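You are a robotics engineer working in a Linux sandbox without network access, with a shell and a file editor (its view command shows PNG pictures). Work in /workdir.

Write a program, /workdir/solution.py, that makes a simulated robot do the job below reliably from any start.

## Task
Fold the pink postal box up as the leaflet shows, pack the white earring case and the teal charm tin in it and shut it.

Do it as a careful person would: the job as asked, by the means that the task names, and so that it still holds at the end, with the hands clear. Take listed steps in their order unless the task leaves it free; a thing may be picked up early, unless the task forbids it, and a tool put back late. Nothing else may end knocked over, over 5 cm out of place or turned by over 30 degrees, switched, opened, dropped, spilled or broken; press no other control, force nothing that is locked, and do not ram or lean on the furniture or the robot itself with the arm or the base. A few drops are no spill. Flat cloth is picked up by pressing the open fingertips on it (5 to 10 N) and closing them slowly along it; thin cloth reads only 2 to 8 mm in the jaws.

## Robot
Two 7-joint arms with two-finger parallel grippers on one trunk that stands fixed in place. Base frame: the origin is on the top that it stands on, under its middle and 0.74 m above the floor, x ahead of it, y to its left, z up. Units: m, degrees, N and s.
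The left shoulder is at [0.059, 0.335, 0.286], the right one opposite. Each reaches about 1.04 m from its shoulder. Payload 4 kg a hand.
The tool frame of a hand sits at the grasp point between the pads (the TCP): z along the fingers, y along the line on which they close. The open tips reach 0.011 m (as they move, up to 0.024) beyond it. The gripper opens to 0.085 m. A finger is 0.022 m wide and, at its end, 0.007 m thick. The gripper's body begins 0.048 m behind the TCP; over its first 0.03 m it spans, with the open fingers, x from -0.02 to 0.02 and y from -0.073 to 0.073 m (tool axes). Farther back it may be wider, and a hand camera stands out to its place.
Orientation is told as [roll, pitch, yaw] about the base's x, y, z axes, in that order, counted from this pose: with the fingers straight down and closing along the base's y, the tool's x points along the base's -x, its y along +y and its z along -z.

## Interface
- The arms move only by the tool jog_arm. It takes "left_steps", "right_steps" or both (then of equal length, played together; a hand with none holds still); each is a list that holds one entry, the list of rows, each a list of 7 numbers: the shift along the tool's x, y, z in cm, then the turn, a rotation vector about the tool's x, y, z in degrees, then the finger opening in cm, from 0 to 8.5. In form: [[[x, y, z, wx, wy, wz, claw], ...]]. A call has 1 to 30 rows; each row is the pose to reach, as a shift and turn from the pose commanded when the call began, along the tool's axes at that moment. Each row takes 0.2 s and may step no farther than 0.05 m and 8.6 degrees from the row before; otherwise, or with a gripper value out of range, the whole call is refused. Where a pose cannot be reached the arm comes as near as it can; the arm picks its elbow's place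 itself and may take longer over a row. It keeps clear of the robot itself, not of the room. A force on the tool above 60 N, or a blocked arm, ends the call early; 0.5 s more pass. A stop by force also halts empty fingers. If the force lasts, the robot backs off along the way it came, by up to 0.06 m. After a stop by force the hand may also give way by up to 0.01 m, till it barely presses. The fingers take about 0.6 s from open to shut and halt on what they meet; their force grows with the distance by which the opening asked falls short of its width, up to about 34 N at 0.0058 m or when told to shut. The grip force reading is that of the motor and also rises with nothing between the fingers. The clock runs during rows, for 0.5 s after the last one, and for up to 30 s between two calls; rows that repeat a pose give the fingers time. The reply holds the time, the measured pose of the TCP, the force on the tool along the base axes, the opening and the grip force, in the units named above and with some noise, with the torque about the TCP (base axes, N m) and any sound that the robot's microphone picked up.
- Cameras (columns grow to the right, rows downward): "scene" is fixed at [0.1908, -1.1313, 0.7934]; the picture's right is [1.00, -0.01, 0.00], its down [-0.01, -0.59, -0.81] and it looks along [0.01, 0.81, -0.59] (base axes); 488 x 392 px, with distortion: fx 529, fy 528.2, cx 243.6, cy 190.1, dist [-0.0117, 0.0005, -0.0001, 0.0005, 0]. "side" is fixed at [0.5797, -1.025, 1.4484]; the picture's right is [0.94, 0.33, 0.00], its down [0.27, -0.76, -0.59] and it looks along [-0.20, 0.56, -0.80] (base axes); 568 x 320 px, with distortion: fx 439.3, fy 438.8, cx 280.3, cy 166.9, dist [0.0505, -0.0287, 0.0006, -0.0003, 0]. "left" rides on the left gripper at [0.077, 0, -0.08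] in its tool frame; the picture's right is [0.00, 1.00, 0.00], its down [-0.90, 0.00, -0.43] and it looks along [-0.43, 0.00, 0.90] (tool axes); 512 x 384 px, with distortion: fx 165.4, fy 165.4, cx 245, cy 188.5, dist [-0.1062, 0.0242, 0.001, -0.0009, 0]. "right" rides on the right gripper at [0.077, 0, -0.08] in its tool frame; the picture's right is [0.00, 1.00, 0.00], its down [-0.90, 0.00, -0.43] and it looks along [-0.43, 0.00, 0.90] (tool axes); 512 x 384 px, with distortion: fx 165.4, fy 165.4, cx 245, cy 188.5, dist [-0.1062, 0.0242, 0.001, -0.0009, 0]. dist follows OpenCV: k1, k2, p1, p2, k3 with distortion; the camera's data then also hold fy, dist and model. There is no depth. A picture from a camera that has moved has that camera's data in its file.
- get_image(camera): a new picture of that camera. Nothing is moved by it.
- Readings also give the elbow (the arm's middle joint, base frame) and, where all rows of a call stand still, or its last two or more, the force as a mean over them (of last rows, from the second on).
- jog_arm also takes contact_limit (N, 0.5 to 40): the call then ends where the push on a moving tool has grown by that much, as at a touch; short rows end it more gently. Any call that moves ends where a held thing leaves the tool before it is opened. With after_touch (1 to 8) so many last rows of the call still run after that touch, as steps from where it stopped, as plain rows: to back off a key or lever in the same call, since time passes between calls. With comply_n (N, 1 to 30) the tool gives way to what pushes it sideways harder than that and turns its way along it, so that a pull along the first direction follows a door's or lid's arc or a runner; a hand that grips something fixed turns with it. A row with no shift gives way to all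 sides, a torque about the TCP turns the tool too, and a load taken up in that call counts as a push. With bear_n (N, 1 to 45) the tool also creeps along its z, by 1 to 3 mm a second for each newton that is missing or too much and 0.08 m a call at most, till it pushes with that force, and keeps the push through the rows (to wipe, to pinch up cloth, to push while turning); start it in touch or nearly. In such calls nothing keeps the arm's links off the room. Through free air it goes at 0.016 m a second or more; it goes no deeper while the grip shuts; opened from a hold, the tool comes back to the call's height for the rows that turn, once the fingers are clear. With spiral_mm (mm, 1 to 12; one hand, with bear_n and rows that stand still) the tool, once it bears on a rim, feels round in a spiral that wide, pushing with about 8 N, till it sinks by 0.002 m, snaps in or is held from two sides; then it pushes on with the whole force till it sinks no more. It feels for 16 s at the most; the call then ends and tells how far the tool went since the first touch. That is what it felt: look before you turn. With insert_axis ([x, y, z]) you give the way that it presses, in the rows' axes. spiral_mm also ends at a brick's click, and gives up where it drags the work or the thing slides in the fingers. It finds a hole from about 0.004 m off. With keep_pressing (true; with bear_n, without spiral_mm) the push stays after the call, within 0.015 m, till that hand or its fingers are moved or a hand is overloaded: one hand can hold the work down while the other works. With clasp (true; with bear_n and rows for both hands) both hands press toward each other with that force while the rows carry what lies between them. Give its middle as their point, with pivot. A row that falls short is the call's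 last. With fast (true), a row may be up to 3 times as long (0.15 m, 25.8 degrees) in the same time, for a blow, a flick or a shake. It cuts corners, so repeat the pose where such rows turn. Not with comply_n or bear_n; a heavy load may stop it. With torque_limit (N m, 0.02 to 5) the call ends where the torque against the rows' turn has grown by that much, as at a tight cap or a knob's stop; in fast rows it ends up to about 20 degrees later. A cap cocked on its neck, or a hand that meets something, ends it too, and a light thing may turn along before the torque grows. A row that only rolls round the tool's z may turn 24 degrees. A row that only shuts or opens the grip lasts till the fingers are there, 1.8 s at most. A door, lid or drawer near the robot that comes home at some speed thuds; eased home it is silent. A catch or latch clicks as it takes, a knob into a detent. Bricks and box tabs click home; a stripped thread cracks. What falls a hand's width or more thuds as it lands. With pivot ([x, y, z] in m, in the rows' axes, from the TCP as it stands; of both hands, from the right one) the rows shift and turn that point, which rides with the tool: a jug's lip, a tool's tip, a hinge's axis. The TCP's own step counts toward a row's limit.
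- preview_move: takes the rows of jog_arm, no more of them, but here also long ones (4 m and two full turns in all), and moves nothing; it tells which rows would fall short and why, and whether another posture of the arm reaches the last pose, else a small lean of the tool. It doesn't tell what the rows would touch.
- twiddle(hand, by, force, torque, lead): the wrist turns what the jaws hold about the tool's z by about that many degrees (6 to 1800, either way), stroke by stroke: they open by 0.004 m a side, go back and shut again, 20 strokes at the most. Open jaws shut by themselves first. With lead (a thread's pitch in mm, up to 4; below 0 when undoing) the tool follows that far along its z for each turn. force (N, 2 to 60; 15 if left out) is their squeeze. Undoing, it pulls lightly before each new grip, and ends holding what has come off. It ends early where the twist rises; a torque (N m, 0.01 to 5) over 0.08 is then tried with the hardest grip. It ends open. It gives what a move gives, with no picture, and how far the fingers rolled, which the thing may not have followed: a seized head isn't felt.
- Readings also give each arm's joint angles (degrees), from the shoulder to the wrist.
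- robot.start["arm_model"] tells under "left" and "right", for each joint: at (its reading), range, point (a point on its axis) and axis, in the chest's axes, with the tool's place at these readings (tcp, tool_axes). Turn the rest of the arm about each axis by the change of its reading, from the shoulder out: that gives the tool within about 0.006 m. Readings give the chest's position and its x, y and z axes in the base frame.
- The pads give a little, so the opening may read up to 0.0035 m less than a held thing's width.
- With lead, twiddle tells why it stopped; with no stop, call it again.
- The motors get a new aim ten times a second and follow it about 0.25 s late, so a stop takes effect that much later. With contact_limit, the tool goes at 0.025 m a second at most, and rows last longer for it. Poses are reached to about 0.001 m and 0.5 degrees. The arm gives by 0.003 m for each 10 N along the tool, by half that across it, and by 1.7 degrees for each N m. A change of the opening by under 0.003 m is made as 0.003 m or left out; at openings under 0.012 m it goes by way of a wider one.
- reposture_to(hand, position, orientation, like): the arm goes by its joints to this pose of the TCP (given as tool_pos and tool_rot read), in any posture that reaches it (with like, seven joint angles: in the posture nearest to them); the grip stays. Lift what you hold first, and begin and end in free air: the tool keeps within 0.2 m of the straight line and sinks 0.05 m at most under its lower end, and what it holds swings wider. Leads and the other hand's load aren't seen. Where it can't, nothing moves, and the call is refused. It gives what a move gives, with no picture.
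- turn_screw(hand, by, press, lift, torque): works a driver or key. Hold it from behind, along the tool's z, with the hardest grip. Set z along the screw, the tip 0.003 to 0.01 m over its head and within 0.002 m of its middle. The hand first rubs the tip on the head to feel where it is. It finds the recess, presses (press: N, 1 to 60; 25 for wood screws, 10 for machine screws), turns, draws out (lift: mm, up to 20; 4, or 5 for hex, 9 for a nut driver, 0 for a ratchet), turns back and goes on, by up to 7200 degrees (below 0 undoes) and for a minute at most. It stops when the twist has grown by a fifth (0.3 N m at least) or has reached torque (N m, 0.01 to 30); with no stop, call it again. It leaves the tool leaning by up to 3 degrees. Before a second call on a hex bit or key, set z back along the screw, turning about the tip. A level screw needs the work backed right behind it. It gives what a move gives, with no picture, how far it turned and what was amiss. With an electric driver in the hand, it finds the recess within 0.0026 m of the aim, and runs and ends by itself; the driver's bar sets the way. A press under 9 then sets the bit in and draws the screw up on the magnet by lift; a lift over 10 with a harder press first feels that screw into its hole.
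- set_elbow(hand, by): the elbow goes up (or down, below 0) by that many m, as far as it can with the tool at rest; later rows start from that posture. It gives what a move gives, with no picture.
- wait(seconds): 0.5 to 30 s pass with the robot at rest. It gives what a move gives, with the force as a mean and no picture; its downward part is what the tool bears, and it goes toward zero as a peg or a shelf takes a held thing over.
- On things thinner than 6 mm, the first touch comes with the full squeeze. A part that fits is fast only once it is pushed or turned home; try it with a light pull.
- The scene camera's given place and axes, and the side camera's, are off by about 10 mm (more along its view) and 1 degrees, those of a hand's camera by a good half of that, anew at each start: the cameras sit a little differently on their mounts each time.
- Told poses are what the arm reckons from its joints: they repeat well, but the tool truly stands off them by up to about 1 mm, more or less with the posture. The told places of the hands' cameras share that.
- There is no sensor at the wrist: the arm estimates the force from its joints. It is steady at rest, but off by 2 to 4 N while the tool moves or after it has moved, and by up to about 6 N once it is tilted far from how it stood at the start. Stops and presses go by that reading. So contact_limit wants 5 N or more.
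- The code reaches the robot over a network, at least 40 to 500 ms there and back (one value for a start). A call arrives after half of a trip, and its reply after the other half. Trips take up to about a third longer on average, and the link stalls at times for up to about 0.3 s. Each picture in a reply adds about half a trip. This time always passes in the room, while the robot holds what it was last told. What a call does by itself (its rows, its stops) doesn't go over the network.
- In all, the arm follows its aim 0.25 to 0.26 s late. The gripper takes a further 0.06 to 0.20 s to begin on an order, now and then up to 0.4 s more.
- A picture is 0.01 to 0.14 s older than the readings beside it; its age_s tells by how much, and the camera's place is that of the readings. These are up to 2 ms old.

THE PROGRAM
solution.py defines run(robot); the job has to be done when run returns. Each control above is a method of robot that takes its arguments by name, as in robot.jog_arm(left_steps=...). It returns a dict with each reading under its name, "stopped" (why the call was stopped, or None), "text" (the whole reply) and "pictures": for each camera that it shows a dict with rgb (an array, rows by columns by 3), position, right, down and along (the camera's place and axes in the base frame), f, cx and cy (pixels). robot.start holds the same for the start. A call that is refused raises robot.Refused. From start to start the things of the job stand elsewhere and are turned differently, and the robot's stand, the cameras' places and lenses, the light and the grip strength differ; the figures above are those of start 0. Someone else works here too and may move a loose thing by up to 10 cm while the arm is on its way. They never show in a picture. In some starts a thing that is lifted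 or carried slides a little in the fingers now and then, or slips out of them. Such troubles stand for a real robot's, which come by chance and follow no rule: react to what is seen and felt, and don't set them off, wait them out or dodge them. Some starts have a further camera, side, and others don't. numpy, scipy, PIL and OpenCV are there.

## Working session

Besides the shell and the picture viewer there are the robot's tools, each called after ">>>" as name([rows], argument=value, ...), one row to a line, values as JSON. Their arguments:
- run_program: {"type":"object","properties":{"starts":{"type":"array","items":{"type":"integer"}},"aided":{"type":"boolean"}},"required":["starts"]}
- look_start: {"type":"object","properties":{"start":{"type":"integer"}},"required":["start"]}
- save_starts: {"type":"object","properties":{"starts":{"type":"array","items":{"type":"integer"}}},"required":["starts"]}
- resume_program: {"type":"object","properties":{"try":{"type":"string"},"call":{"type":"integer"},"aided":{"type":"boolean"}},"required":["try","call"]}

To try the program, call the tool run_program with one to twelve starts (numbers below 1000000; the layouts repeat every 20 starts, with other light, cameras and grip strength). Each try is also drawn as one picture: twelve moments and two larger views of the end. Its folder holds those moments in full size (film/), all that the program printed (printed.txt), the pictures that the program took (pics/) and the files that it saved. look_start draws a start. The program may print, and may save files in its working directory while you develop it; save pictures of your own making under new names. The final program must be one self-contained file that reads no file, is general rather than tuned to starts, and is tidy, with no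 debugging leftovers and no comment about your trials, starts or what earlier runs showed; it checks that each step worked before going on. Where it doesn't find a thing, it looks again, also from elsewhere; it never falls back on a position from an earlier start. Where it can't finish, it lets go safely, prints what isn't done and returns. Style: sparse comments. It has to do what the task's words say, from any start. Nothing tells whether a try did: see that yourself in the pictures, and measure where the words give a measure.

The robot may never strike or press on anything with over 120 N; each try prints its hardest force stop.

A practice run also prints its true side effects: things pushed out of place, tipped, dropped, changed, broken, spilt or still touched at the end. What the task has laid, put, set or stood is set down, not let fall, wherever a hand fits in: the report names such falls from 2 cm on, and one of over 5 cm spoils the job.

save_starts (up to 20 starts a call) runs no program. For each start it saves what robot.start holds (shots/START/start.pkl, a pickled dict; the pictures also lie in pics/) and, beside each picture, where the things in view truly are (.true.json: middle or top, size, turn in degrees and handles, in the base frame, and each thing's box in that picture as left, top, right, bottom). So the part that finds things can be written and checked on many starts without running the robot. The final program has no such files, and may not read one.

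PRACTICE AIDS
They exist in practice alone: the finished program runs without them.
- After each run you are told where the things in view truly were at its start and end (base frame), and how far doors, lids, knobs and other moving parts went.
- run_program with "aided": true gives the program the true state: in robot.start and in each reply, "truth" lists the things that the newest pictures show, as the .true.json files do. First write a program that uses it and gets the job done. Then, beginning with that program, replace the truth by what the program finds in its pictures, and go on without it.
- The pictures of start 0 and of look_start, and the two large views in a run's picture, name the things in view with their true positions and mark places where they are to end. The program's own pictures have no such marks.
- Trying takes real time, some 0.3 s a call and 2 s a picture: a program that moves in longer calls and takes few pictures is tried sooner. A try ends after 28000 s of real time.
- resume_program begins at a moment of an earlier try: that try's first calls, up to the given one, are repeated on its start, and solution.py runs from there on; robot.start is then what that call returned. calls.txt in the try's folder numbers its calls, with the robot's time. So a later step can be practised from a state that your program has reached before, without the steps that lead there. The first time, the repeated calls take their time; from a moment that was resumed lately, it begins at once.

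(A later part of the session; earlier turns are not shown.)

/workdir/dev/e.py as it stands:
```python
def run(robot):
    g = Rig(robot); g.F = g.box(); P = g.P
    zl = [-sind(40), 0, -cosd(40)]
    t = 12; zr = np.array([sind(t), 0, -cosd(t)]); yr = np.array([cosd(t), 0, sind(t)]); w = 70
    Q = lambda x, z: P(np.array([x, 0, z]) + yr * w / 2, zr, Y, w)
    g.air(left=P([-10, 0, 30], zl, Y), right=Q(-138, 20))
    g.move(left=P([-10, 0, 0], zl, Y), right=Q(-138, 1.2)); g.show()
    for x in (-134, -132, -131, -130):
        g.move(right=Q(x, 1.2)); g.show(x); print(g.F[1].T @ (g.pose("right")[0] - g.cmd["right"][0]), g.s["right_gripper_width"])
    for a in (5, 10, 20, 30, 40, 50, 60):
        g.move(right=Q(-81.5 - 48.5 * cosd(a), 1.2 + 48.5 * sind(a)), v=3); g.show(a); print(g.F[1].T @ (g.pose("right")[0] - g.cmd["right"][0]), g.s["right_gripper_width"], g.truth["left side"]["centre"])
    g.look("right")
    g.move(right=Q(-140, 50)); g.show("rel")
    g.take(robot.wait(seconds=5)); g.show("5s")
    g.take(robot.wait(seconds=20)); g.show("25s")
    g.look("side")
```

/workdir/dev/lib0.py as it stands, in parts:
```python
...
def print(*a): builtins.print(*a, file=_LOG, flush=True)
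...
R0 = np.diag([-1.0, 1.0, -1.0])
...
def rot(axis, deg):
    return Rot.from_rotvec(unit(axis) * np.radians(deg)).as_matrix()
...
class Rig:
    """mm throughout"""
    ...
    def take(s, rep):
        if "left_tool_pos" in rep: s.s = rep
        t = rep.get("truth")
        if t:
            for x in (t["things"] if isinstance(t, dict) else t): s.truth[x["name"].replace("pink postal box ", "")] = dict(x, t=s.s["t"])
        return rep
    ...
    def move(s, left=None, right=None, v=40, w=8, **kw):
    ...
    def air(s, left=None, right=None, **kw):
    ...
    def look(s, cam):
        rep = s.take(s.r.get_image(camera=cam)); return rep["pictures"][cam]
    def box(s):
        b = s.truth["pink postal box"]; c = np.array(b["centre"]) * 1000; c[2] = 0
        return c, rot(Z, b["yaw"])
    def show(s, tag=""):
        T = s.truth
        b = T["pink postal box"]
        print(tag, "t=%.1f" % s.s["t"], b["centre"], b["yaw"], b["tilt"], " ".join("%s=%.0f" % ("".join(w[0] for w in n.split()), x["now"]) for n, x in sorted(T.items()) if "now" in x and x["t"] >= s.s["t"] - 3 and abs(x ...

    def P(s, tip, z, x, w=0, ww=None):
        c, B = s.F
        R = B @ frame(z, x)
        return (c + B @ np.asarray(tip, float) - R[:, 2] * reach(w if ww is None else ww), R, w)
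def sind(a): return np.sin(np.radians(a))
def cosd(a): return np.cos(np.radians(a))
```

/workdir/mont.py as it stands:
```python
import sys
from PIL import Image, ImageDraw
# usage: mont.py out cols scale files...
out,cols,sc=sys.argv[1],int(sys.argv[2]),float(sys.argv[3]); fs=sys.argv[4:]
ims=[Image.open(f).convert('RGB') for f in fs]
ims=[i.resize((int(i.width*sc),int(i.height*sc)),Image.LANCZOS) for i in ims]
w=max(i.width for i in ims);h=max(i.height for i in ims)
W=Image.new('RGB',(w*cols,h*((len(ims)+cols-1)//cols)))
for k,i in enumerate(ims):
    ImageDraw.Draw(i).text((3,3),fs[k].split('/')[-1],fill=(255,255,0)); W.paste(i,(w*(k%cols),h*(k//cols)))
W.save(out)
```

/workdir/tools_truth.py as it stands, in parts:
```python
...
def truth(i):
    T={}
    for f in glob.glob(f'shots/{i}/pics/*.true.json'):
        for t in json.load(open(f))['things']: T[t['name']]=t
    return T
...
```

```bash
cd /workdir; d=$(ls -d runs/* | tail -1); cat $d/log.txt | cut -c1-200; tail -1 $d/calls.txt; python3 mont.py v/m.png 2 1.3 $(ls $d/pics/*.png | tail -2)
```

```text
 t=4.0 [0.294, -0.085, 0.002] 109.0 0  FL [-0.3, 4.1, 10.2] FR [-1.5, 1.5, -1.4]
-134 t=5.0 [0.294, -0.085, 0.002] 109.0 0  FL [-0.2, 4.2, 10.4] FR [-1.4, 0.8, -1.6]
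[-0.5  0.1  0.4] 0.0704
-132 t=5.9 [0.294, -0.085, 0.002] 109.0 0  FL [-0.3, 4.0, 10.5] FR [-1.5, 0.4, -1.2]
[-0.3  0.1  0.2] 0.0704
-131 t=6.9 [0.294, -0.085, 0.002] 109.0 0  FL [-0.2, 4.1, 10.5] FR [-1.5, 0.6, -1.0]
[-0.7  0.5  0.4] 0.0704
-130 t=7.9 [0.294, -0.085, 0.002] 109.0 0  FL [-0.2, 4.1, 10.5] FR [-1.4, -1.7, 1.5]
[-0.6 -0.2  1. ] 0.0704
5 t=9.0 [0.294, -0.085, 0.002] 109.0 0  FL [-0.2, 4.0, 10.6] FR [-2.2, -0.7, 0.0]
[-0.1 -0.3  0.7] 0.0704 [0.329, -0.186, 0.002]
10 t=10.2 [0.294, -0.085, 0.002] 109.0 0  FL [-0.1, 4.0, 10.5] FR [-0.5, -0.6, -0.8]
[-0.8 -0.  -0.3] 0.0704 [0.329, -0.186, 0.002]
20 t=11.6 [0.294, -0.085, 0.002] 109.0 0  FL [-0.1, 4.0, 10.4] FR [-0.5, -0.4, -0.6]
[-0.5  0.1  0.5] 0.0704 [0.329, -0.186, 0.002]
30 t=13.0 [0.294, -0.085, 0.002] 109.0 0  FL [-0.3, 3.9, 10.5] FR [-1.5, -0.7, -2.5]
[-0.8 -0.8  0.6] 0.0704 [0.329, -0.186, 0.002]
40 t=14.3 [0.294, -0.085, 0.002] 109.0 0  FL [-0.1, 4.0, 10.4] FR [-1.8, -0.9, -0.8]
[-0.6 -0.4  0.2] 0.0704 [0.329, -0.186, 0.002]
50 t=15.7 [0.294, -0.085, 0.002] 109.0 0  FL [0.5, 4.0, 10.7] FR [-1.2, 0.8, -1.8]
[-0.5  0.1  1. ] 0.0704 [0.329, -0.187, 0.002]
60 t=17.1 [0.294, -0.085, 0.002] 109.0 0  FL [0.6, 3.9, 10.7] FR [-1.8, 1.0, -1.3]
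[-0.7 -0.3  0.6] 0.0704 [0.329, -0.187, 0.002]
rel t=18.6 [0.294, -0.085, 0.002] 109.0 0  FL [0.5, 3.9, 10.9] FR [-0.9, 0.8, -0.2]
5s t=24.4 [0.294, -0.085, 0.002] 109.0 0  FL [0.5, 3.7, 10.7] FR [-0.8, 0.3, -0.1]
25s t=45.2 [0.294, -0.085, 0.002] 109.0 0  FL [0.7, 3.7, 10.4] FR [-0.7, 0.2, -0.1]
18 45.4 s get_image
```

View /workdir/v/m.png

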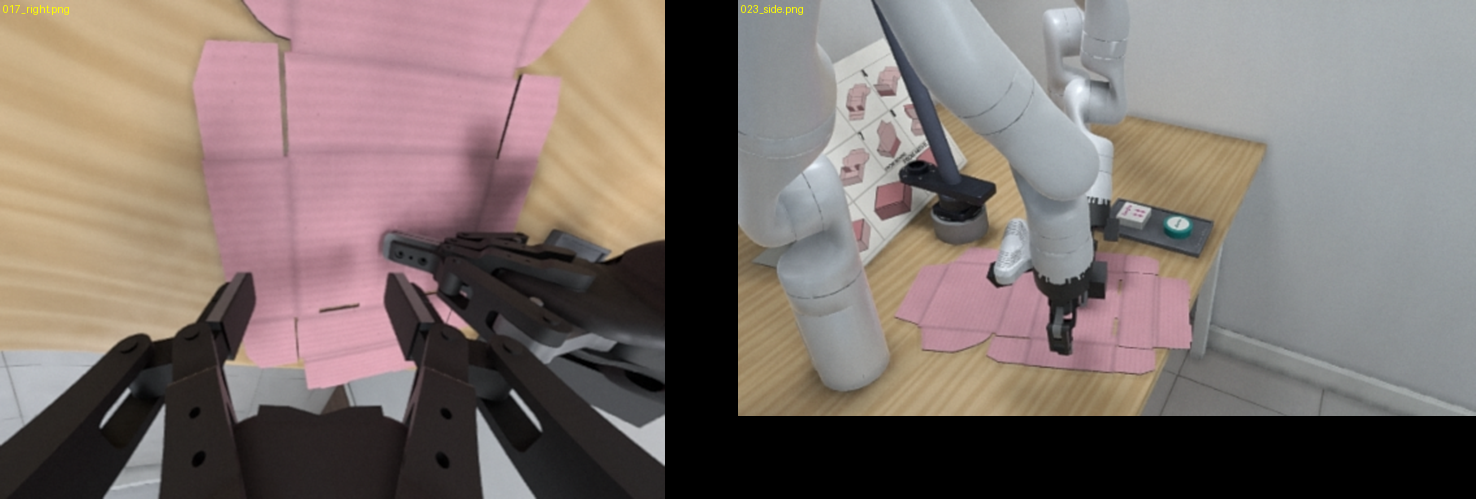

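```bash
cd /workdir; sed -i 's/t = 12;/t = 5;/; s/Q(-138, 1.2)/Q(-138, -0.5)/; s/Q(x, 1.2)/Q(x, -0.3)/; s/for x in (-134, -132, -131, -130)/for x in (-134, -132, -131, -130, -129, -128)/; s/-81.5 - 48.5 \* cosd(a), 1.2 + 48.5 \* sind(a)/-81.5 - 46.5 * cosd(a), 46.5 * sind(a)/; s/P(\[-10, 0, 0\]/P([-10, 0, -2]/' dev/e.py; cat dev/lib0.py dev/e.py > solution.py
```

```text
(no output)
```

>>> run_program(starts=[10], aided=true)

```text
start 10: the program ran to its end; ended at 48 s after 20 calls; force stops 0; side effects: pb box is still touched; picture: runs/009_start10/film.png
truly, at the start (base frame, m): pink postal box middle [0.294, -0.085, 0.002], turned 109.0 degrees; white earring case middle [0.286, 0.159, 0.017], turned 92.0 degrees; pink postal box inside top [0.292, -0.085, 0.003], turned 109.0 degrees; teal charm tin middle [0.374, 0.161, 0.017], turned 92.0 degrees; order board middle [0.331, 0.16, 0.006], turned 92.0 degrees; pink postal box left front ear middle [0.417, -0.155, 0.002], turned to -0.0 degrees (shut 90.0, open 0.0); pink postal box right front ear middle [0.346, 0.047, 0.002], turned to -0.0 degrees (shut 90.0, open 0.0); pink postal box left side middle [0.329, -0.186, 0.002], turned to -0.0 degrees (shut 90.0, open 0.0); pink postal box inner wall middle [0.435, -0.036, 0.002], turned to -0.0 degrees (shut 90.0, open 0.0); pink postal box wall top middle [0.409, -0.045, 0.002], turned to -0.0 degrees (shut 90.0, open 0.0); pink postal box front wall middle [0.381, -0.054, 0.002], turned to -0.0 degrees (shut 90.0, open 0.0); pink postal box right side middle [0.259, 0.017, 0.002], turned to -0.0 degrees (shut 90.0, open 0.0); pink postal box left back ear middle [0.242, -0.216, 0.002], turned to 0.0 degrees (shut 90.0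, open 0.0); pink postal box back wall middle [0.207, -0.115, 0.002], turned to -0.0 degrees (shut 90.0, open 0.0); pink postal box right back ear middle [0.172, -0.014, 0.002], turned to 0.0 degrees (shut 90.0, open 0.0)
truly, at the end (base frame, m): pink postal box middle [0.295, -0.086, 0.002], turned 109.0 degrees; white earring case middle [0.286, 0.159, 0.017], turned 92.0 degrees; pink postal box inside top [0.293, -0.087, 0.003], turned 109.0 degrees; teal charm tin middle [0.374, 0.161, 0.017], turned 92.0 degrees; pink postal box left side middle [0.329, -0.185, 0.012], turned to 25.2 degrees (shut 90.0, open 0.0); pink postal box front wall middle [0.382, -0.056, 0.002], turned to -0.0 degrees (shut 90.0, open 0.0); pink postal box back wall middle [0.208, -0.116, 0.002], turned to 0.1 degrees (shut 90.0, open 0.0); pink postal box right side middle [0.26, 0.015, 0.002], turned to 0.1 degrees (shut 90.0, open 0.0); pink postal box left back ear middle [0.242, -0.215, 0.012], turned to 0.1 degrees (shut 90.0, open 0.0); pink postal box left front ear middle [0.416, -0.155, 0.012], turned to -0.0 degrees (shut 90.0, open 0.0); pink postal box wall top middle [0.409, -0.047, 0.002], turned to -0.0 degrees (shut 90.0, open 0.0); pink postal box right front ear middle [0.348, 0.045, 0.002], turned to -0.0 degrees (shut 90.0, open 0.0); pink postal box right back ear middle [0.173, -0.015, 0.002], turned to 0.2 degrees (shut 90.0, open 0.0); pink postal box inner wall middle [0.436, -0.038, 0.002], turned to -0.0 degrees (shut 90.0, open 0.0); pink postal box lid middle [0.125, -0.145, 0.002], turned to -0.1 degrees (shut 90.0, open 0.0); pink postal box left lid wing middle [0.154, -0.236, 0.002], turned to -0.0 degrees (shut 90.0, open 0.0)
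truly, parts that move: pink postal box left front ear turns from 90 (shut) to 0 (open) degrees: -0 at the start, -0 to -0 on the way, -0 at the end; pink postal box right front ear turns from 90 (shut) to 0 (open) degrees: -0 at the start, -0 to -0 on the way, -0 at the end; pink postal box left side turns from 90 (shut) to 0 (open) degrees: -0 at the start, -0 to 57.1 on the way, 25.2 at the end; pink postal box inner wall turns from 90 (shut) to 0 (open) degrees: -0 at the start, -0 to -0 on the way, -0 at the end; pink postal box wall top turns from 90 (shut) to 0 (open) degrees: -0 at the start, -0 to -0 on the way, -0 at the end; pink postal box front wall turns from 90 (shut) to 0 (open) degrees: -0 at the start, -0 to -0 on the way, -0 at the end; pink postal box right side turns from 90 (shut) to 0 (open) degrees: -0 at the start, -0 to 0.1 on the way, 0.1 at the end; pink postal box left back ear turns from 90 (shut) to 0 (open) degrees: 0 at the start, 0 to 0.1 on the way, 0.1 at the end
```

```bash
cd /workdir; d=$(ls -d runs/* | tail -1); cat $d/log.txt | cut -c1-200; tail -1 $d/calls.txt
```

```text
  OFF left [ 0.5 -0.5  6.9]
 t=4.1 [0.295, -0.086, 0.002] 109.0 0  FL [0.0, 5.3, 12.4] FR [-1.9, 1.4, 1.8]
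-134 t=5.1 [0.295, -0.086, 0.002] 109.0 0  FL [0.0, 5.2, 12.5] FR [-0.7, 0.8, -0.4]
[-0.7 -0.   0.6] 0.0704
-132 t=6.1 [0.295, -0.086, 0.002] 109.0 0  FL [-0.2, 5.1, 12.6] FR [-1.2, 1.2, -1.1]
[-0.7 -0.3  0.6] 0.0704
-131 t=7.1 [0.295, -0.086, 0.002] 109.0 0  FL [0.0, 5.1, 12.4] FR [0.8, -0.4, -1.5]
[-1.4 -0.3  0.6] 0.0707
-130 t=8.1 [0.295, -0.086, 0.002] 109.0 0  FL [-0.1, 5.0, 12.5] FR [1.8, -2.8, -1.4]
[-2.2 -0.5  0.6] 0.0713
-129 t=9.0 [0.295, -0.086, 0.002] 109.0 0  FL [0.0, 5.1, 12.5] FR [1.6, -2.8, -1.2]
[-3.  -0.4  0.6] 0.0713
-128 t=10.0 [0.295, -0.086, 0.002] 109.0 0  FL [-0.1, 5.2, 12.6] FR [1.9, -5.2, -1.0]
[-3.8 -0.5  0.5] 0.0716
5 t=11.2 [0.295, -0.086, 0.002] 109.0 0 ls=5 FL [0.0, 5.2, 12.6] FR [2.2, -6.9, -2.5]
[-3.8 -0.4  0.2] 0.0716 [0.33, -0.187, 0.004]
10 t=12.3 [0.295, -0.086, 0.002] 109.0 0 ls=9 FL [0.0, 5.2, 12.7] FR [2.6, -7.4, -2.2]
[-3.8 -0.3 -0.5] 0.0716 [0.33, -0.187, 0.005]
20 t=13.7 [0.295, -0.086, 0.002] 109.0 0 ls=19 FL [-0.1, 5.2, 12.7] FR [3.6, -6.7, -2.0]
[-3.3 -0.3  0.4] 0.0716 [0.329, -0.186, 0.01]
30 t=15.1 [0.295, -0.086, 0.002] 109.0 0 ls=28 FL [-0.2, 5.3, 12.6] FR [3.1, -6.6, -1.2]
[-3.7 -0.3  0.3] 0.0716 [0.328, -0.185, 0.014]
40 t=16.4 [0.295, -0.086, 0.002] 109.0 0 ls=38 FL [-0.2, 5.3, 12.9] FR [2.3, -7.5, 0.8]
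[-3.5 -0.1  0.8] 0.0716 [0.328, -0.182, 0.017]
50 t=17.8 [0.295, -0.086, 0.002] 109.0 0 ls=47 FL [-0.2, 5.4, 12.7] FR [3.7, -6.3, 2.8]
[-3.3 -0.1  1.5] 0.0716 [0.327, -0.18, 0.02]
60 t=19.2 [0.295, -0.086, 0.002] 109.0 0 ls=57 FL [-0.3, 5.6, 12.9] FR [3.2, -6.0, 4.6]
[-3.5 -0.1  1.6] 0.0719 [0.326, -0.176, 0.023]
rel t=20.6 [0.295, -0.086, 0.002] 109.0 0 ls=25 FL [-0.2, 5.4, 13.0] FR [-0.6, 0.0, -1.2]
5s t=26.4 [0.295, -0.086, 0.002] 109.0 0 ls=25 FL [-0.2, 5.0, 12.6] FR [-1.0, 0.3, -0.9]
25s t=47.1 [0.295, -0.086, 0.002] 109.0 0 ls=25 FL [0.3, 4.5, 12.1] FR [-0.9, 0.3, -0.8]
20 47.4 s get_image
```

```bash
cd /workdir; cat > dev/e.py <<'E'
def run(robot):
    g = Rig(robot); g.F = g.box(); P = g.P
    t = 25; zr = np.array([sind(t), 0, -cosd(t)])
    def Q(a, r=42, off=6): return P([-81.5 - r * cosd(a) - off * sind(a), 0, 1.5 + r * sind(a) - off * cosd(a) - 3], zr, Y)
    g.air(right=[P([-150, 0, 50], zr, Y)] * 3); g.move(right=P([-140, 0, 12], zr, Y))
    g.move(right=Q(25)); prev = 25
    for a in (70, 90, 105, 120, 135, 150, 165):
        g.move(right=[Q(b) for b in np.arange(prev, a + 1, 5)]); g.show(a)
        prev = a - 70 if a > 100 else 25
        g.move(right=[Q(b) for b in np.arange(a, prev - 1, -5)]); g.show("rel")
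        if a == 120: g.take(robot.wait(seconds=20)); g.show("20s")
    g.look("side")
E
cat dev/lib0.py dev/e.py > solution.py
```

```text
(no output)
```

>>> resume_program(try="009_start10", call=20, aided=true)

```text
start 10: the program ran to its end; ended at 126 s after 19 calls; force stops 0; side effects: pb box is still touched; pb box left side is still touched; picture: runs/010_start10/film.png
truly, at the start (base frame, m): pink postal box middle [0.294, -0.085, 0.002], turned 109.0 degrees; white earring case middle [0.286, 0.159, 0.017], turned 92.0 degrees; pink postal box inside top [0.292, -0.085, 0.003], turned 109.0 degrees; teal charm tin middle [0.374, 0.161, 0.017], turned 92.0 degrees; order board middle [0.331, 0.16, 0.006], turned 92.0 degrees; pink postal box left front ear middle [0.417, -0.155, 0.002], turned to -0.0 degrees (shut 90.0, open 0.0); pink postal box right front ear middle [0.346, 0.047, 0.002], turned to -0.0 degrees (shut 90.0, open 0.0); pink postal box left side middle [0.329, -0.186, 0.002], turned to -0.0 degrees (shut 90.0, open 0.0); pink postal box inner wall middle [0.435, -0.036, 0.002], turned to -0.0 degrees (shut 90.0, open 0.0); pink postal box wall top middle [0.409, -0.045, 0.002], turned to -0.0 degrees (shut 90.0, open 0.0); pink postal box front wall middle [0.381, -0.054, 0.002], turned to -0.0 degrees (shut 90.0, open 0.0); pink postal box right side middle [0.259, 0.017, 0.002], turned to -0.0 degrees (shut 90.0, open 0.0); pink postal box left back ear middle [0.242, -0.216, 0.002], turned to 0.0 degrees (shut 90.0, open 0.0); pink postal box back wall middle [0.207, -0.115, 0.002], turned to -0.0 degrees (shut 90.0, open 0.0); pink postal box right back ear middle [0.172, -0.014, 0.002], turned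 to 0.0 degrees (shut 90.0, open 0.0)
truly, at the end (base frame, m): pink postal box middle [0.294, -0.083, 0.002], turned 109.0 degrees; white earring case middle [0.286, 0.159, 0.017], turned 92.0 degrees; pink postal box inside top [0.292, -0.083, 0.003], turned 109.0 degrees; teal charm tin middle [0.374, 0.161, 0.017], turned 92.0 degrees; pink postal box left side middle [0.32, -0.159, 0.027], turned to 93.1 degrees (shut 90.0, open 0.0); pink postal box front wall middle [0.381, -0.053, 0.002], turned to 0.1 degrees (shut 90.0, open 0.0); pink postal box back wall middle [0.207, -0.113, 0.002], turned to 0.1 degrees (shut 90.0, open 0.0); pink postal box left back ear middle [0.239, -0.198, 0.028], turned to -21.1 degrees (shut 90.0, open 0.0); pink postal box left front ear middle [0.409, -0.139, 0.028], turned to -21.1 degrees (shut 90.0, open 0.0); pink postal box right side middle [0.259, 0.018, 0.002], turned to 0.1 degrees (shut 90.0, open 0.0); pink postal box wall top middle [0.408, -0.043, 0.002], turned to 0.0 degrees (shut 90.0, open 0.0); pink postal box right front ear middle [0.346, 0.049, 0.002], turned to 0.1 degrees (shut 90.0, open 0.0); pink postal box right back ear middle [0.172, -0.012, 0.002], turned to 0.2 degrees (shut 90.0, open 0.0); pink postal box inner wall middle [0.435, -0.034, 0.002], turned to -0.0 degrees (shut 90.0, open 0.0); pink postal box lid middle [0.124, -0.142, 0.002], turned to -0.1 degrees (shut 90.0, open 0.0); pink postal box left lid wing middle [0.153, -0.233, 0.002], turned to -0.0 degrees (shut 90.0, open 0.0)
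truly, parts that move: pink postal box left front ear turns from 90 (shut) to 0 (open) degrees: -0 at the start, -29.4 to -0 on the way, -21.1 at the end; pink postal box right front ear turns from 90 (shut) to 0 (open) degrees: -0 at the start, -0 to 0.2 on the way, 0.1 at the end; pink postal box left side turns from 90 (shut) to 0 (open) degrees: -0 at the start, -0 to 148.4 on the way, 93.1 at the end; pink postal box inner wall turns from 90 (shut) to 0 (open) degrees: -0 at the start, -0 to -0 on the way, -0 at the end; pink postal box wall top turns from 90 (shut) to 0 (open) degrees: -0 at the start, -0 to -0 on the way, 0 at the end; pink postal box front wall turns from 90 (shut) to 0 (open) degrees: -0 at the start, -0 to 0.2 on the way, 0.1 at the end; pink postal box right side turns from 90 (shut) to 0 (open) degrees: -0 at the start, -0 to 0.1 on the way, 0.1 at the end; pink postal box left back ear turns from 90 (shut) to 0 (open) degrees: 0 at the start, -29.4 to 0.1 on the way, -21.1 at the end
```

```bash
cd /workdir; d=$(ls -d runs/* | tail -1); cat $d/log.txt | cut -c1-200; tail -1 $d/calls.txt
```

```text
  OFF right [ 3.4 -6.7  2.7]
70 t=54.1 [0.293, -0.082, 0.002] 109.0 0 ls=67 FL [-0.6, 8.4, 12.9] FR [0.5, -4.1, 3.8]
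  OFF right [ 3.2 -6.2  3.4]
rel t=57.0 [0.293, -0.082, 0.002] 109.0 0 ls=27 FL [-0.6, 8.4, 13.0] FR [3.5, -15.5, 7.3]
90 t=60.6 [0.293, -0.082, 0.002] 109.0 0 ls=86 FL [-0.6, 8.7, 13.1] FR [-0.6, -1.8, 1.8]
  OFF right [ 3.1 -6.1  3.2]
rel t=64.2 [0.293, -0.082, 0.002] 109.0 0 ls=27 FL [-0.5, 8.6, 13.2] FR [3.4, -14.0, 8.2]
105 t=68.4 [0.293, -0.082, 0.002] 109.0 0 ls=98 FL [-0.6, 8.4, 13.0] FR [1.1, -0.9, 2.5]
  OFF right [ 2.4 -4.5  3.8]
rel t=72.2 [0.293, -0.082, 0.002] 109.0 0 ls=37 FL [-0.4, 8.4, 13.2] FR [3.5, -11.9, 9.8]
120 t=76.6 [0.293, -0.082, 0.002] 109.0 0 ls=111 FL [-0.5, 8.2, 13.1] FR [1.0, -0.4, 1.4]
rel t=80.4 [0.293, -0.082, 0.002] 109.0 0 ls=57 FL [-0.3, 8.0, 12.9] FR [-0.2, 1.8, -1.1]
20s t=101.1 [0.294, -0.083, 0.002] 109.0 0 ls=57 FL [0.2, 6.5, 12.1] FR [-0.1, 1.1, -0.8]
135 t=105.5 [0.294, -0.083, 0.002] 109.0 0 ls=129 FL [0.1, 6.2, 12.0] FR [-1.2, -2.6, -1.4]
rel t=109.2 [0.294, -0.083, 0.002] 109.0 0 ls=66 FL [0.1, 6.0, 12.0] FR [-2.3, -4.1, 9.4]
150 t=113.6 [0.294, -0.083, 0.002] 109.0 0 lbe=-8 lfe=-8 ls=139 FL [0.2, 6.0, 11.9] FR [0.4, -4.5, 5.7]
rel t=117.4 [0.294, -0.083, 0.002] 109.0 0 lbe=-1 lfe=-1 ls=80 FL [0.3, 5.8, 11.8] FR [-1.3, -1.0, 3.8]
  OFF right [ 1.4 -3.1  7.2]
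165 t=121.8 [0.294, -0.083, 0.001] 109.0 0 lbe=-29 lfe=-29 ls=148 FL [0.3, 5.7, 11.5] FR [-0.4, -9.3, 20.3]
rel t=125.5 [0.294, -0.083, 0.002] 109.0 0 lbe=-21 lfe=-21 ls=93 FL [0.3, 5.7, 11.8] FR [0.3, 2.3, -0.9]
39 125.8 s get_image
```

```bash
cd /workdir; cat > dev/e.py <<'E'
def run(robot):
    g = Rig(robot); g.F = g.box(); P = g.P
    def Q(a, r=45, off=6):
        t = np.interp(a, [25, 90, 130], [50, 20, 10]); zr = np.array([sind(t), 0, -cosd(t)])
        return P([-81.5 - r * cosd(a) - off * sind(a), 0, 1.5 + r * sind(a) - off * cosd(a)], zr, Y)
    g.air(right=[Q(40, 80)] * 3); g.move(right=Q(20, 65))
    prev = 20
    for a in (70, 90, 105, 120, 135, 135, 150):
        g.move(right=[Q(prev, 65)] + [Q(b) for b in np.linspace(prev, a, 12)]); g.show(a)
        if prev == 55: g.take(robot.wait(seconds=10)); g.show("held 10s")
        g.move(right=[Q(a - 20), Q(a - 20, 70)]); g.show("rel")
        if a == 120: g.take(robot.wait(seconds=20)); g.show("20s")
        prev = max(a - 80, 20); g.move(right=[Q(b, 70) for b in np.linspace(a - 20, prev, 4)])
    g.look("side")
E
cat dev/lib0.py dev/e.py > solution.py
```

```text
(no output)
```

>>> resume_program(try="009_start10", call=20, aided=true)

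```text
start 10: the program ran to its end; ended at 139 s after 27 calls; force stops 0; side effects: pb box is still touched; picture: runs/011_start10/film.png
truly, at the start (base frame, m): pink postal box middle [0.294, -0.085, 0.002], turned 109.0 degrees; white earring case middle [0.286, 0.159, 0.017], turned 92.0 degrees; pink postal box inside top [0.292, -0.085, 0.003], turned 109.0 degrees; teal charm tin middle [0.374, 0.161, 0.017], turned 92.0 degrees; order board middle [0.331, 0.16, 0.006], turned 92.0 degrees; pink postal box left front ear middle [0.417, -0.155, 0.002], turned to -0.0 degrees (shut 90.0, open 0.0); pink postal box right front ear middle [0.346, 0.047, 0.002], turned to -0.0 degrees (shut 90.0, open 0.0); pink postal box left side middle [0.329, -0.186, 0.002], turned to -0.0 degrees (shut 90.0, open 0.0); pink postal box inner wall middle [0.435, -0.036, 0.002], turned to -0.0 degrees (shut 90.0, open 0.0); pink postal box wall top middle [0.409, -0.045, 0.002], turned to -0.0 degrees (shut 90.0, open 0.0); pink postal box front wall middle [0.381, -0.054, 0.002], turned to -0.0 degrees (shut 90.0, open 0.0); pink postal box right side middle [0.259, 0.017, 0.002], turned to -0.0 degrees (shut 90.0, open 0.0); pink postal box left back ear middle [0.242, -0.216, 0.002], turned to 0.0 degrees (shut 90.0, open 0.0); pink postal box back wall middle [0.207, -0.115, 0.002], turned to -0.0 degrees (shut 90.0, open 0.0); pink postal box right back ear middle [0.172, -0.014, 0.002], turned to 0.0 degrees (shut 90.0, open 0.0)
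truly, at the end (base frame, m): pink postal box middle [0.295, -0.086, 0.002], turned 109.0 degrees; white earring case middle [0.286, 0.159, 0.017], turned 92.0 degrees; pink postal box inside top [0.293, -0.087, 0.003], turned 109.0 degrees; teal charm tin middle [0.374, 0.161, 0.017], turned 92.0 degrees; pink postal box left side middle [0.322, -0.166, 0.027], turned to 84.8 degrees (shut 90.0, open 0.0); pink postal box front wall middle [0.382, -0.056, 0.002], turned to 0.0 degrees (shut 90.0, open 0.0); pink postal box back wall middle [0.208, -0.116, 0.002], turned to 0.1 degrees (shut 90.0, open 0.0); pink postal box right side middle [0.26, 0.015, 0.002], turned to 0.1 degrees (shut 90.0, open 0.0); pink postal box left back ear middle [0.236, -0.198, 0.027], turned to -5.4 degrees (shut 90.0, open 0.0); pink postal box left front ear middle [0.41, -0.138, 0.027], turned to -5.4 degrees (shut 90.0, open 0.0); pink postal box wall top middle [0.41, -0.047, 0.002], turned to -0.0 degrees (shut 90.0, open 0.0); pink postal box right front ear middle [0.348, 0.045, 0.002], turned to -0.0 degrees (shut 90.0, open 0.0); pink postal box right back ear middle [0.173, -0.015, 0.002], turned to 0.1 degrees (shut 90.0, open 0.0); pink postal box inner wall middle [0.436, -0.038, 0.002], turned to -0.0 degrees (shut 90.0, open 0.0); pink postal box lid middle [0.125, -0.145, 0.002], turned to -0.1 degrees (shut 90.0, open 0.0); pink postal box left lid wing middle [0.154, -0.236, 0.002], turned to -0.0 degrees (shut 90.0, open 0.0)
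truly, parts that move: pink postal box left front ear turns from 90 (shut) to 0 (open) degrees: -0 at the start, -17.6 to -0 on the way, -5.4 at the end; pink postal box right front ear turns from 90 (shut) to 0 (open) degrees: -0 at the start, -0 to -0 on the way, -0 at the end; pink postal box left side turns from 90 (shut) to 0 (open) degrees: -0 at the start, -0 to 142.4 on the way, 84.8 at the end; pink postal box inner wall turns from 90 (shut) to 0 (open) degrees: -0 at the start, -0 to -0 on the way, -0 at the end; pink postal box wall top turns from 90 (shut) to 0 (open) degrees: -0 at the start, -0 to -0 on the way, -0 at the end; pink postal box front wall turns from 90 (shut) to 0 (open) degrees: -0 at the start, -0 to -0 on the way, 0 at the end; pink postal box right side turns from 90 (shut) to 0 (open) degrees: -0 at the start, -0 to 0.1 on the way, 0.1 at the end; pink postal box left back ear turns from 90 (shut) to 0 (open) degrees: 0 at the start, -17.5 to 0.1 on the way, -5.4 at the end
```

```bash
cd /workdir; d=$(ls -d runs/* | tail -1); cat $d/log.txt | cut -c1-200; tail -1 $d/calls.txt
```

```text
70 t=54.1 [0.295, -0.086, 0.002] 109.0 0 ls=70 FL [0.5, 4.9, 12.1] FR [-0.5, -0.7, -3.2]
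rel t=55.6 [0.295, -0.086, 0.002] 109.0 0 ls=33 FL [0.5, 4.8, 12.5] FR [-1.7, 0.5, -2.6]
90 t=60.6 [0.295, -0.086, 0.002] 109.0 0 ls=89 FL [0.5, 4.6, 11.9] FR [0.1, -1.0, -2.2]
rel t=62.0 [0.295, -0.086, 0.002] 109.0 0 ls=43 FL [0.7, 4.5, 12.2] FR [-0.6, 0.4, -2.5]
105 t=66.9 [0.295, -0.086, 0.002] 109.0 0 ls=103 FL [0.9, 4.2, 11.8] FR [-1.4, -2.8, -1.9]
rel t=68.1 [0.295, -0.086, 0.002] 109.0 0 ls=51 FL [0.8, 4.5, 12.4] FR [-0.5, 0.4, -1.7]
120 t=73.7 [0.295, -0.086, 0.002] 109.0 0 ls=117 FL [0.8, 4.1, 11.6] FR [-0.4, -3.1, 0.4]
rel t=74.8 [0.295, -0.086, 0.002] 109.0 0 ls=58 FL [1.0, 4.3, 12.2] FR [-0.7, -0.2, -2.3]
20s t=95.6 [0.295, -0.086, 0.002] 109.0 0 ls=58 FL [1.0, 3.9, 11.9] FR [-1.1, -0.2, -1.9]
135 t=101.0 [0.295, -0.086, 0.002] 109.0 0 ls=131 FL [1.1, 3.7, 11.9] FR [-0.1, -0.9, 0.2]
rel t=102.1 [0.295, -0.086, 0.002] 109.0 0 ls=66 FL [1.1, 4.0, 12.1] FR [-0.9, 1.3, -1.1]
135 t=107.6 [0.295, -0.086, 0.002] 109.0 0 ls=131 FL [1.1, 3.5, 11.7] FR [0.0, -1.8, -0.1]
held 10s t=118.4 [0.295, -0.086, 0.002] 109.0 0 ls=131 FL [1.1, 3.5, 11.7] FR [0.3, -1.2, -0.1]
rel t=119.5 [0.295, -0.086, 0.002] 109.0 0 ls=78 FL [0.7, 3.3, 11.9] FR [-0.7, 1.3, -1.2]
150 t=124.9 [0.295, -0.086, 0.002] 109.0 0 lbe=-10 lfe=-10 ls=141 FL [0.7, 3.1, 12.3] FR [2.3, -4.7, 7.7]
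held 10s t=135.7 [0.295, -0.086, 0.002] 109.0 0 lbe=-18 lfe=-18 ls=142 FL [0.9, 3.2, 12.2] FR [1.3, -2.9, 4.4]
rel t=136.8 [0.295, -0.086, 0.002] 109.0 0 lbe=-5 lfe=-5 ls=86 FL [0.9, 3.2, 12.0] FR [-0.4, -0.6, -1.0]
47 139.2 s get_image
```

```bash
cd /workdir; cat > dev/e.py <<'E'
def run(robot):
    g = Rig(robot); g.F = g.box(); P = g.P
    def Q(a, r=45, off=6):
        t = np.interp(a, [25, 90, 130], [50, 20, 10]); zr = np.array([sind(t), 0, -cosd(t)])
        return P([-81.5 - r * cosd(a) - off * sind(a), 0, 1.5 + r * sind(a) - off * cosd(a)], zr, Y)
    g.air(right=[Q(40, 80)] * 3); g.move(right=Q(20, 65))
    prev = 20
    for a, T in ((92, 3), (92, 10), (92, 30), (130, 3), (130, 5), (130, 10), (130, 30), (130, 90)):
        g.move(right=[Q(prev, 65)] + [Q(b) for b in np.linspace(prev, a, 12)])
        for k in range((T + 29) // 30): g.take(robot.wait(seconds=min(T, 30)))
        g.show("held %d" % T)
        g.move(right=[Q(a - 20), Q(a - 20, 70)]); g.show("rel")
        prev = max(a - 80, 20); g.move(right=[Q(b, 70) for b in np.linspace(a - 20, prev, 4)])
    g.take(robot.wait(seconds=30)); g.show("30s")
    g.look("side")
E
cat dev/lib0.py dev/e.py > solution.py
```

```text
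(no output)
```

>>> resume_program(try="009_start10", call=20, aided=true)

```text
start 10: the program ran to its end; ended at 323 s after 38 calls; force stops 0; side effects: pb box is still touched; picture: runs/012_start10/film.png
truly, at the start (base frame, m): pink postal box middle [0.294, -0.085, 0.002], turned 109.0 degrees; white earring case middle [0.286, 0.159, 0.017], turned 92.0 degrees; pink postal box inside top [0.292, -0.085, 0.003], turned 109.0 degrees; teal charm tin middle [0.374, 0.161, 0.017], turned 92.0 degrees; order board middle [0.331, 0.16, 0.006], turned 92.0 degrees; pink postal box left front ear middle [0.417, -0.155, 0.002], turned to -0.0 degrees (shut 90.0, open 0.0); pink postal box right front ear middle [0.346, 0.047, 0.002], turned to -0.0 degrees (shut 90.0, open 0.0); pink postal box left side middle [0.329, -0.186, 0.002], turned to -0.0 degrees (shut 90.0, open 0.0); pink postal box inner wall middle [0.435, -0.036, 0.002], turned to -0.0 degrees (shut 90.0, open 0.0); pink postal box wall top middle [0.409, -0.045, 0.002], turned to -0.0 degrees (shut 90.0, open 0.0); pink postal box front wall middle [0.381, -0.054, 0.002], turned to -0.0 degrees (shut 90.0, open 0.0); pink postal box right side middle [0.259, 0.017, 0.002], turned to -0.0 degrees (shut 90.0, open 0.0); pink postal box left back ear middle [0.242, -0.216, 0.002], turned to 0.0 degrees (shut 90.0, open 0.0); pink postal box back wall middle [0.207, -0.115, 0.002], turned to -0.0 degrees (shut 90.0, open 0.0); pink postal box right back ear middle [0.172, -0.014, 0.002], turned to 0.0 degrees (shut 90.0, open 0.0)
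truly, at the end (base frame, m): pink postal box middle [0.295, -0.086, 0.002], turned 109.0 degrees; white earring case middle [0.286, 0.159, 0.017], turned 92.0 degrees; pink postal box inside top [0.294, -0.087, 0.003], turned 109.0 degrees; teal charm tin middle [0.374, 0.161, 0.017], turned 92.0 degrees; pink postal box left side middle [0.324, -0.17, 0.026], turned to 74.9 degrees (shut 90.0, open 0.0); pink postal box front wall middle [0.382, -0.056, 0.002], turned to 0.0 degrees (shut 90.0, open 0.0); pink postal box back wall middle [0.208, -0.116, 0.002], turned to 0.1 degrees (shut 90.0, open 0.0); pink postal box right side middle [0.26, 0.015, 0.002], turned to 0.1 degrees (shut 90.0, open 0.0); pink postal box left back ear middle [0.237, -0.2, 0.026], turned to 0.1 degrees (shut 90.0, open 0.0); pink postal box left front ear middle [0.411, -0.14, 0.026], turned to 0.0 degrees (shut 90.0, open 0.0); pink postal box wall top middle [0.41, -0.047, 0.002], turned to -0.0 degrees (shut 90.0, open 0.0); pink postal box right front ear middle [0.348, 0.045, 0.002], turned to -0.0 degrees (shut 90.0, open 0.0); pink postal box right back ear middle [0.174, -0.015, 0.002], turned to 0.1 degrees (shut 90.0, open 0.0); pink postal box inner wall middle [0.437, -0.038, 0.002], turned to -0.0 degrees (shut 90.0, open 0.0); pink postal box lid middle [0.126, -0.145, 0.002], turned to -0.1 degrees (shut 90.0, open 0.0); pink postal box left lid wing middle [0.154, -0.236, 0.002], turned to -0.0 degrees (shut 90.0, open 0.0)
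truly, parts that move: pink postal box left front ear turns from 90 (shut) to 0 (open) degrees: -0 at the start, -0 to -0 on the way, 0 at the end; pink postal box right front ear turns from 90 (shut) to 0 (open) degrees: -0 at the start, -0 to -0 on the way, -0 at the end; pink postal box left side turns from 90 (shut) to 0 (open) degrees: -0 at the start, -0 to 126.8 on the way, 74.9 at the end; pink postal box inner wall turns from 90 (shut) to 0 (open) degrees: -0 at the start, -0 to -0 on the way, -0 at the end; pink postal box wall top turns from 90 (shut) to 0 (open) degrees: -0 at the start, -0 to -0 on the way, -0 at the end; pink postal box front wall turns from 90 (shut) to 0 (open) degrees: -0 at the start, -0 to -0 on the way, 0 at the end; pink postal box right side turns from 90 (shut) to 0 (open) degrees: -0 at the start, -0 to 0.1 on the way, 0.1 at the end; pink postal box left back ear turns from 90 (shut) to 0 (open) degrees: 0 at the start, 0 to 0.1 on the way, 0.1 at the end
```

```bash
cd /workdir; d=$(ls -d runs/* | tail -1); cat $d/log.txt | cut -c1-60; tail -1 $d/calls.txt
```

```text
held 3 t=58.0 [0.295, -0.086, 0.002] 109.0 0 ls=91 FL [0.4, 
rel t=59.4 [0.295, -0.086, 0.002] 109.0 0 ls=50 FL [0.5, 5.0
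held 10 t=75.3 [0.295, -0.086, 0.002] 109.0 0 ls=91 FL [0.7,
rel t=76.8 [0.295, -0.086, 0.002] 109.0 0 ls=52 FL [0.8, 4.6
held 30 t=112.8 [0.295, -0.086, 0.002] 109.0 0 ls=90 FL [0.7
rel t=114.1 [0.295, -0.086, 0.002] 109.0 0 ls=52 FL [0.9, 4.
held 3 t=123.0 [0.295, -0.086, 0.002] 109.0 0 ls=126 FL [1.0
rel t=124.2 [0.295, -0.086, 0.002] 109.0 0 ls=72 FL [1.0, 4.
held 5 t=135.4 [0.295, -0.086, 0.002] 109.0 0 ls=126 FL [1.2
rel t=136.6 [0.295, -0.086, 0.002] 109.0 0 ls=75 FL [0.7, 3.
held 10 t=152.8 [0.295, -0.086, 0.002] 109.0 0 ls=126 FL [0.
rel t=153.9 [0.295, -0.086, 0.002] 109.0 0 ls=75 FL [1.0, 3.
held 30 t=190.0 [0.295, -0.086, 0.002] 109.0 0 ls=126 FL [1.
rel t=191.2 [0.295, -0.086, 0.002] 109.0 0 ls=75 FL [1.1, 3.
held 90 t=288.8 [0.295, -0.086, 0.002] 109.0 0 ls=126 FL [1.
rel t=290.0 [0.295, -0.086, 0.002] 109.0 0 ls=75 FL [1.6, 2.
30s t=322.8 [0.295, -0.086, 0.002] 109.0 0 ls=75 FL [1.8, 2.
58 323.0 s get_image
```

```bash
cd /workdir
cat > dev/e.py <<'E'
def run(robot):
    g = Rig(robot); g.F = g.box(); P = g.P
    g.air(left=(np.array([331, 90, 60.]), R0, 0), right=P([0, 40, 30], -Z, Y, 85))
    g.move(left=(np.array([331, 90, 27.]), R0, 0))
    g.move(left=(np.array([331, 120, 27.]), R0, 0), contact_limit=8); g.show("tray"); print(g.truth["order board"])
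    g.air(left=[(np.array([331, 90, 100.]), R0, 0), (np.array([400, 250, 200.]), R0, 85)])
    g.move(right=P([0, 40, 1.5], -Z, Y, 85)); g.show("press")
    g.F = (np.array([320, -60, 0.]), rot(Z, 90))
    g.move(right=P([0, 40, 1.5], -Z, Y, 85), v=15, w=5); g.show("drag")
    g.F = (np.array([320, -60, 0.]), rot(Z, 0))
    g.move(right=P([0, 40, 1.5], -Z, Y, 85), v=15, w=5); g.show("drag")
    g.F = (np.array([320, -60, 0.]), rot(Z, -89))
    g.move(right=P([0, 40, 1.5], -Z, Y, 85), v=15, w=5); g.show("drag"); print(g.s["right_joint angles"])
    g.look("side"); g.look("left"); g.show()
E
cat dev/lib0.py dev/e.py > solution.py
```

```text
(no output)
```

>>> run_program(starts=[10], aided=true)

```text
start 10: the program ran to its end; ended at 21 s after 10 calls; force stops 0; side effects: pb box is still touched; picture: runs/013_start10/film.png
truly, at the start (base frame, m): pink postal box middle [0.294, -0.085, 0.002], turned 109.0 degrees; white earring case middle [0.286, 0.159, 0.017], turned 92.0 degrees; pink postal box inside top [0.292, -0.085, 0.003], turned 109.0 degrees; teal charm tin middle [0.374, 0.161, 0.017], turned 92.0 degrees; order board middle [0.331, 0.16, 0.006], turned 92.0 degrees; pink postal box left front ear middle [0.417, -0.155, 0.002], turned to -0.0 degrees (shut 90.0, open 0.0); pink postal box right front ear middle [0.346, 0.047, 0.002], turned to -0.0 degrees (shut 90.0, open 0.0); pink postal box left side middle [0.329, -0.186, 0.002], turned to -0.0 degrees (shut 90.0, open 0.0); pink postal box inner wall middle [0.435, -0.036, 0.002], turned to -0.0 degrees (shut 90.0, open 0.0); pink postal box wall top middle [0.409, -0.045, 0.002], turned to -0.0 degrees (shut 90.0, open 0.0); pink postal box front wall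 middle [0.381, -0.054, 0.002], turned to -0.0 degrees (shut 90.0, open 0.0); pink postal box right side middle [0.259, 0.017, 0.002], turned to -0.0 degrees (shut 90.0, open 0.0); pink postal box left back ear middle [0.242, -0.216, 0.002], turned to 0.0 degrees (shut 90.0, open 0.0); pink postal box back wall middle [0.207, -0.115, 0.002], turned to -0.0 degrees (shut 90.0, open 0.0); pink postal box right back ear middle [0.172, -0.014, 0.002], turned to 0.0 degrees (shut 90.0, open 0.0)
truly, at the end (base frame, m): pink postal box middle [0.313, -0.072, 0.002], turned 100.0 degrees; white earring case middle [0.288, 0.185, 0.017], turned 90.0 degrees; pink postal box inside top [0.311, -0.073, 0.003], turned 100.0 degrees; teal charm tin middle [0.376, 0.185, 0.017], turned 90.0 degrees; pink postal box front wall middle [0.404, -0.057, 0.002], turned to 0.0 degrees (shut 90.0, open 0.0); pink postal box wall top middle [0.433, -0.052, 0.002], turned to 0.0 degrees (shut 90.0, open 0.0); pink postal box inner wall middle [0.461, -0.047, 0.002], turned to -0.0 degrees (shut 90.0, open 0.0); pink postal box right front ear middle [0.386, 0.049, 0.002], turned to 0.0 degrees (shut 90.0, open 0.0); pink postal box right side middle [0.295, 0.033, 0.002], turned to 0.1 degrees (shut 90.0, open 0.0); pink postal box left front ear middle [0.422, -0.162, 0.002], turned to 0.0 degrees (shut 90.0, open 0.0); pink postal box left side middle [0.331, -0.178, 0.002], turned to 0.1 degrees (shut 90.0, open 0.0); pink postal box back wall middle [0.222, -0.088, 0.002], turned to -0.0 degrees (shut 90.0, open 0.0); pink postal box right back ear middle [0.205, 0.018, 0.002], turned to 0.1 degrees (shut 90.0, open 0.0); pink postal box left back ear middle [0.241, -0.193, 0.002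], turned to 0.1 degrees (shut 90.0, open 0.0); order board middle [0.333, 0.185, 0.006], turned 90.0 degrees; pink postal box lid middle [0.136, -0.103, 0.002], turned to 0.0 degrees (shut 90.0, open 0.0)
truly, parts that move: pink postal box left front ear turns from 90 (shut) to 0 (open) degrees: -0 at the start, -0 to -0 on the way, 0 at the end; pink postal box right front ear turns from 90 (shut) to 0 (open) degrees: -0 at the start, -0 to -0 on the way, 0 at the end; pink postal box left side turns from 90 (shut) to 0 (open) degrees: -0 at the start, -0 to 0.1 on the way, 0.1 at the end; pink postal box inner wall turns from 90 (shut) to 0 (open) degrees: -0 at the start, -0 to -0 on the way, -0 at the end; pink postal box wall top turns from 90 (shut) to 0 (open) degrees: -0 at the start, -0 to -0 on the way, 0 at the end; pink postal box front wall turns from 90 (shut) to 0 (open) degrees: -0 at the start, -0 to -0 on the way, 0 at the end; pink postal box right side turns from 90 (shut) to 0 (open) degrees: -0 at the start, -0 to 0.1 on the way, 0.1 at the end; pink postal box left back ear turns from 90 (shut) to 0 (open) degrees: 0 at the start, 0 to 0.1 on the way, 0.1 at the end
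```

```bash
cd /workdir; d=$(ls -d runs/* | tail -1); cat $d/log.txt | cut -c1-300; tail -1 $d/calls.txt; python3 mont.py v/m.png 2 1.3 $(ls $d/pics/*.png | tail -2)
```

```text
  stopped: stopped in row 1 (left hand): the force on the tool changed by as much as was asked; the commanded pose now lies on the row's line, as far along as the tool got
tray t=6.2 [0.294, -0.085, 0.002] 109.0 0  FL [0.4, -1.7, 0.6] FR [0.6, -0.5, -0.3]
{'name': 'order board', 'centre': [0.333, 0.185, 0.006], 'size': [0.11, 0.2, 0.012], 'yaw': 90.0, 'tilt': 0, 'foot_top_z': [0.0, 0.012], 't': 6.2}
press t=9.6 [0.294, -0.085, 0.002] 109.0 0  FL [0.9, 2.3, -2.5] FR [-0.9, 0.8, 4.3]
drag t=11.1 [0.305, -0.073, 0.002] 106.0 0  FL [0.9, 2.4, -2.5] FR [-0.9, -1.2, 2.1]
drag t=15.5 [0.313, -0.068, 0.002] 102.0 0  FL [1.1, 2.4, -2.5] FR [-1.2, 1.0, 2.3]
drag t=19.9 [0.313, -0.072, 0.002] 100.0 0  FL [1.1, 2.3, -2.4] FR [0.3, 1.4, 2.2]
[48.0, 40.1, 8.7, 114.9, -13.1, 25.8, -28.4]
 t=19.9 [0.313, -0.072, 0.002] 100.0 0  FL [1.1, 2.3, -2.4] FR [0.3, 1.4, 2.2]
10 20.6 s get_image
```

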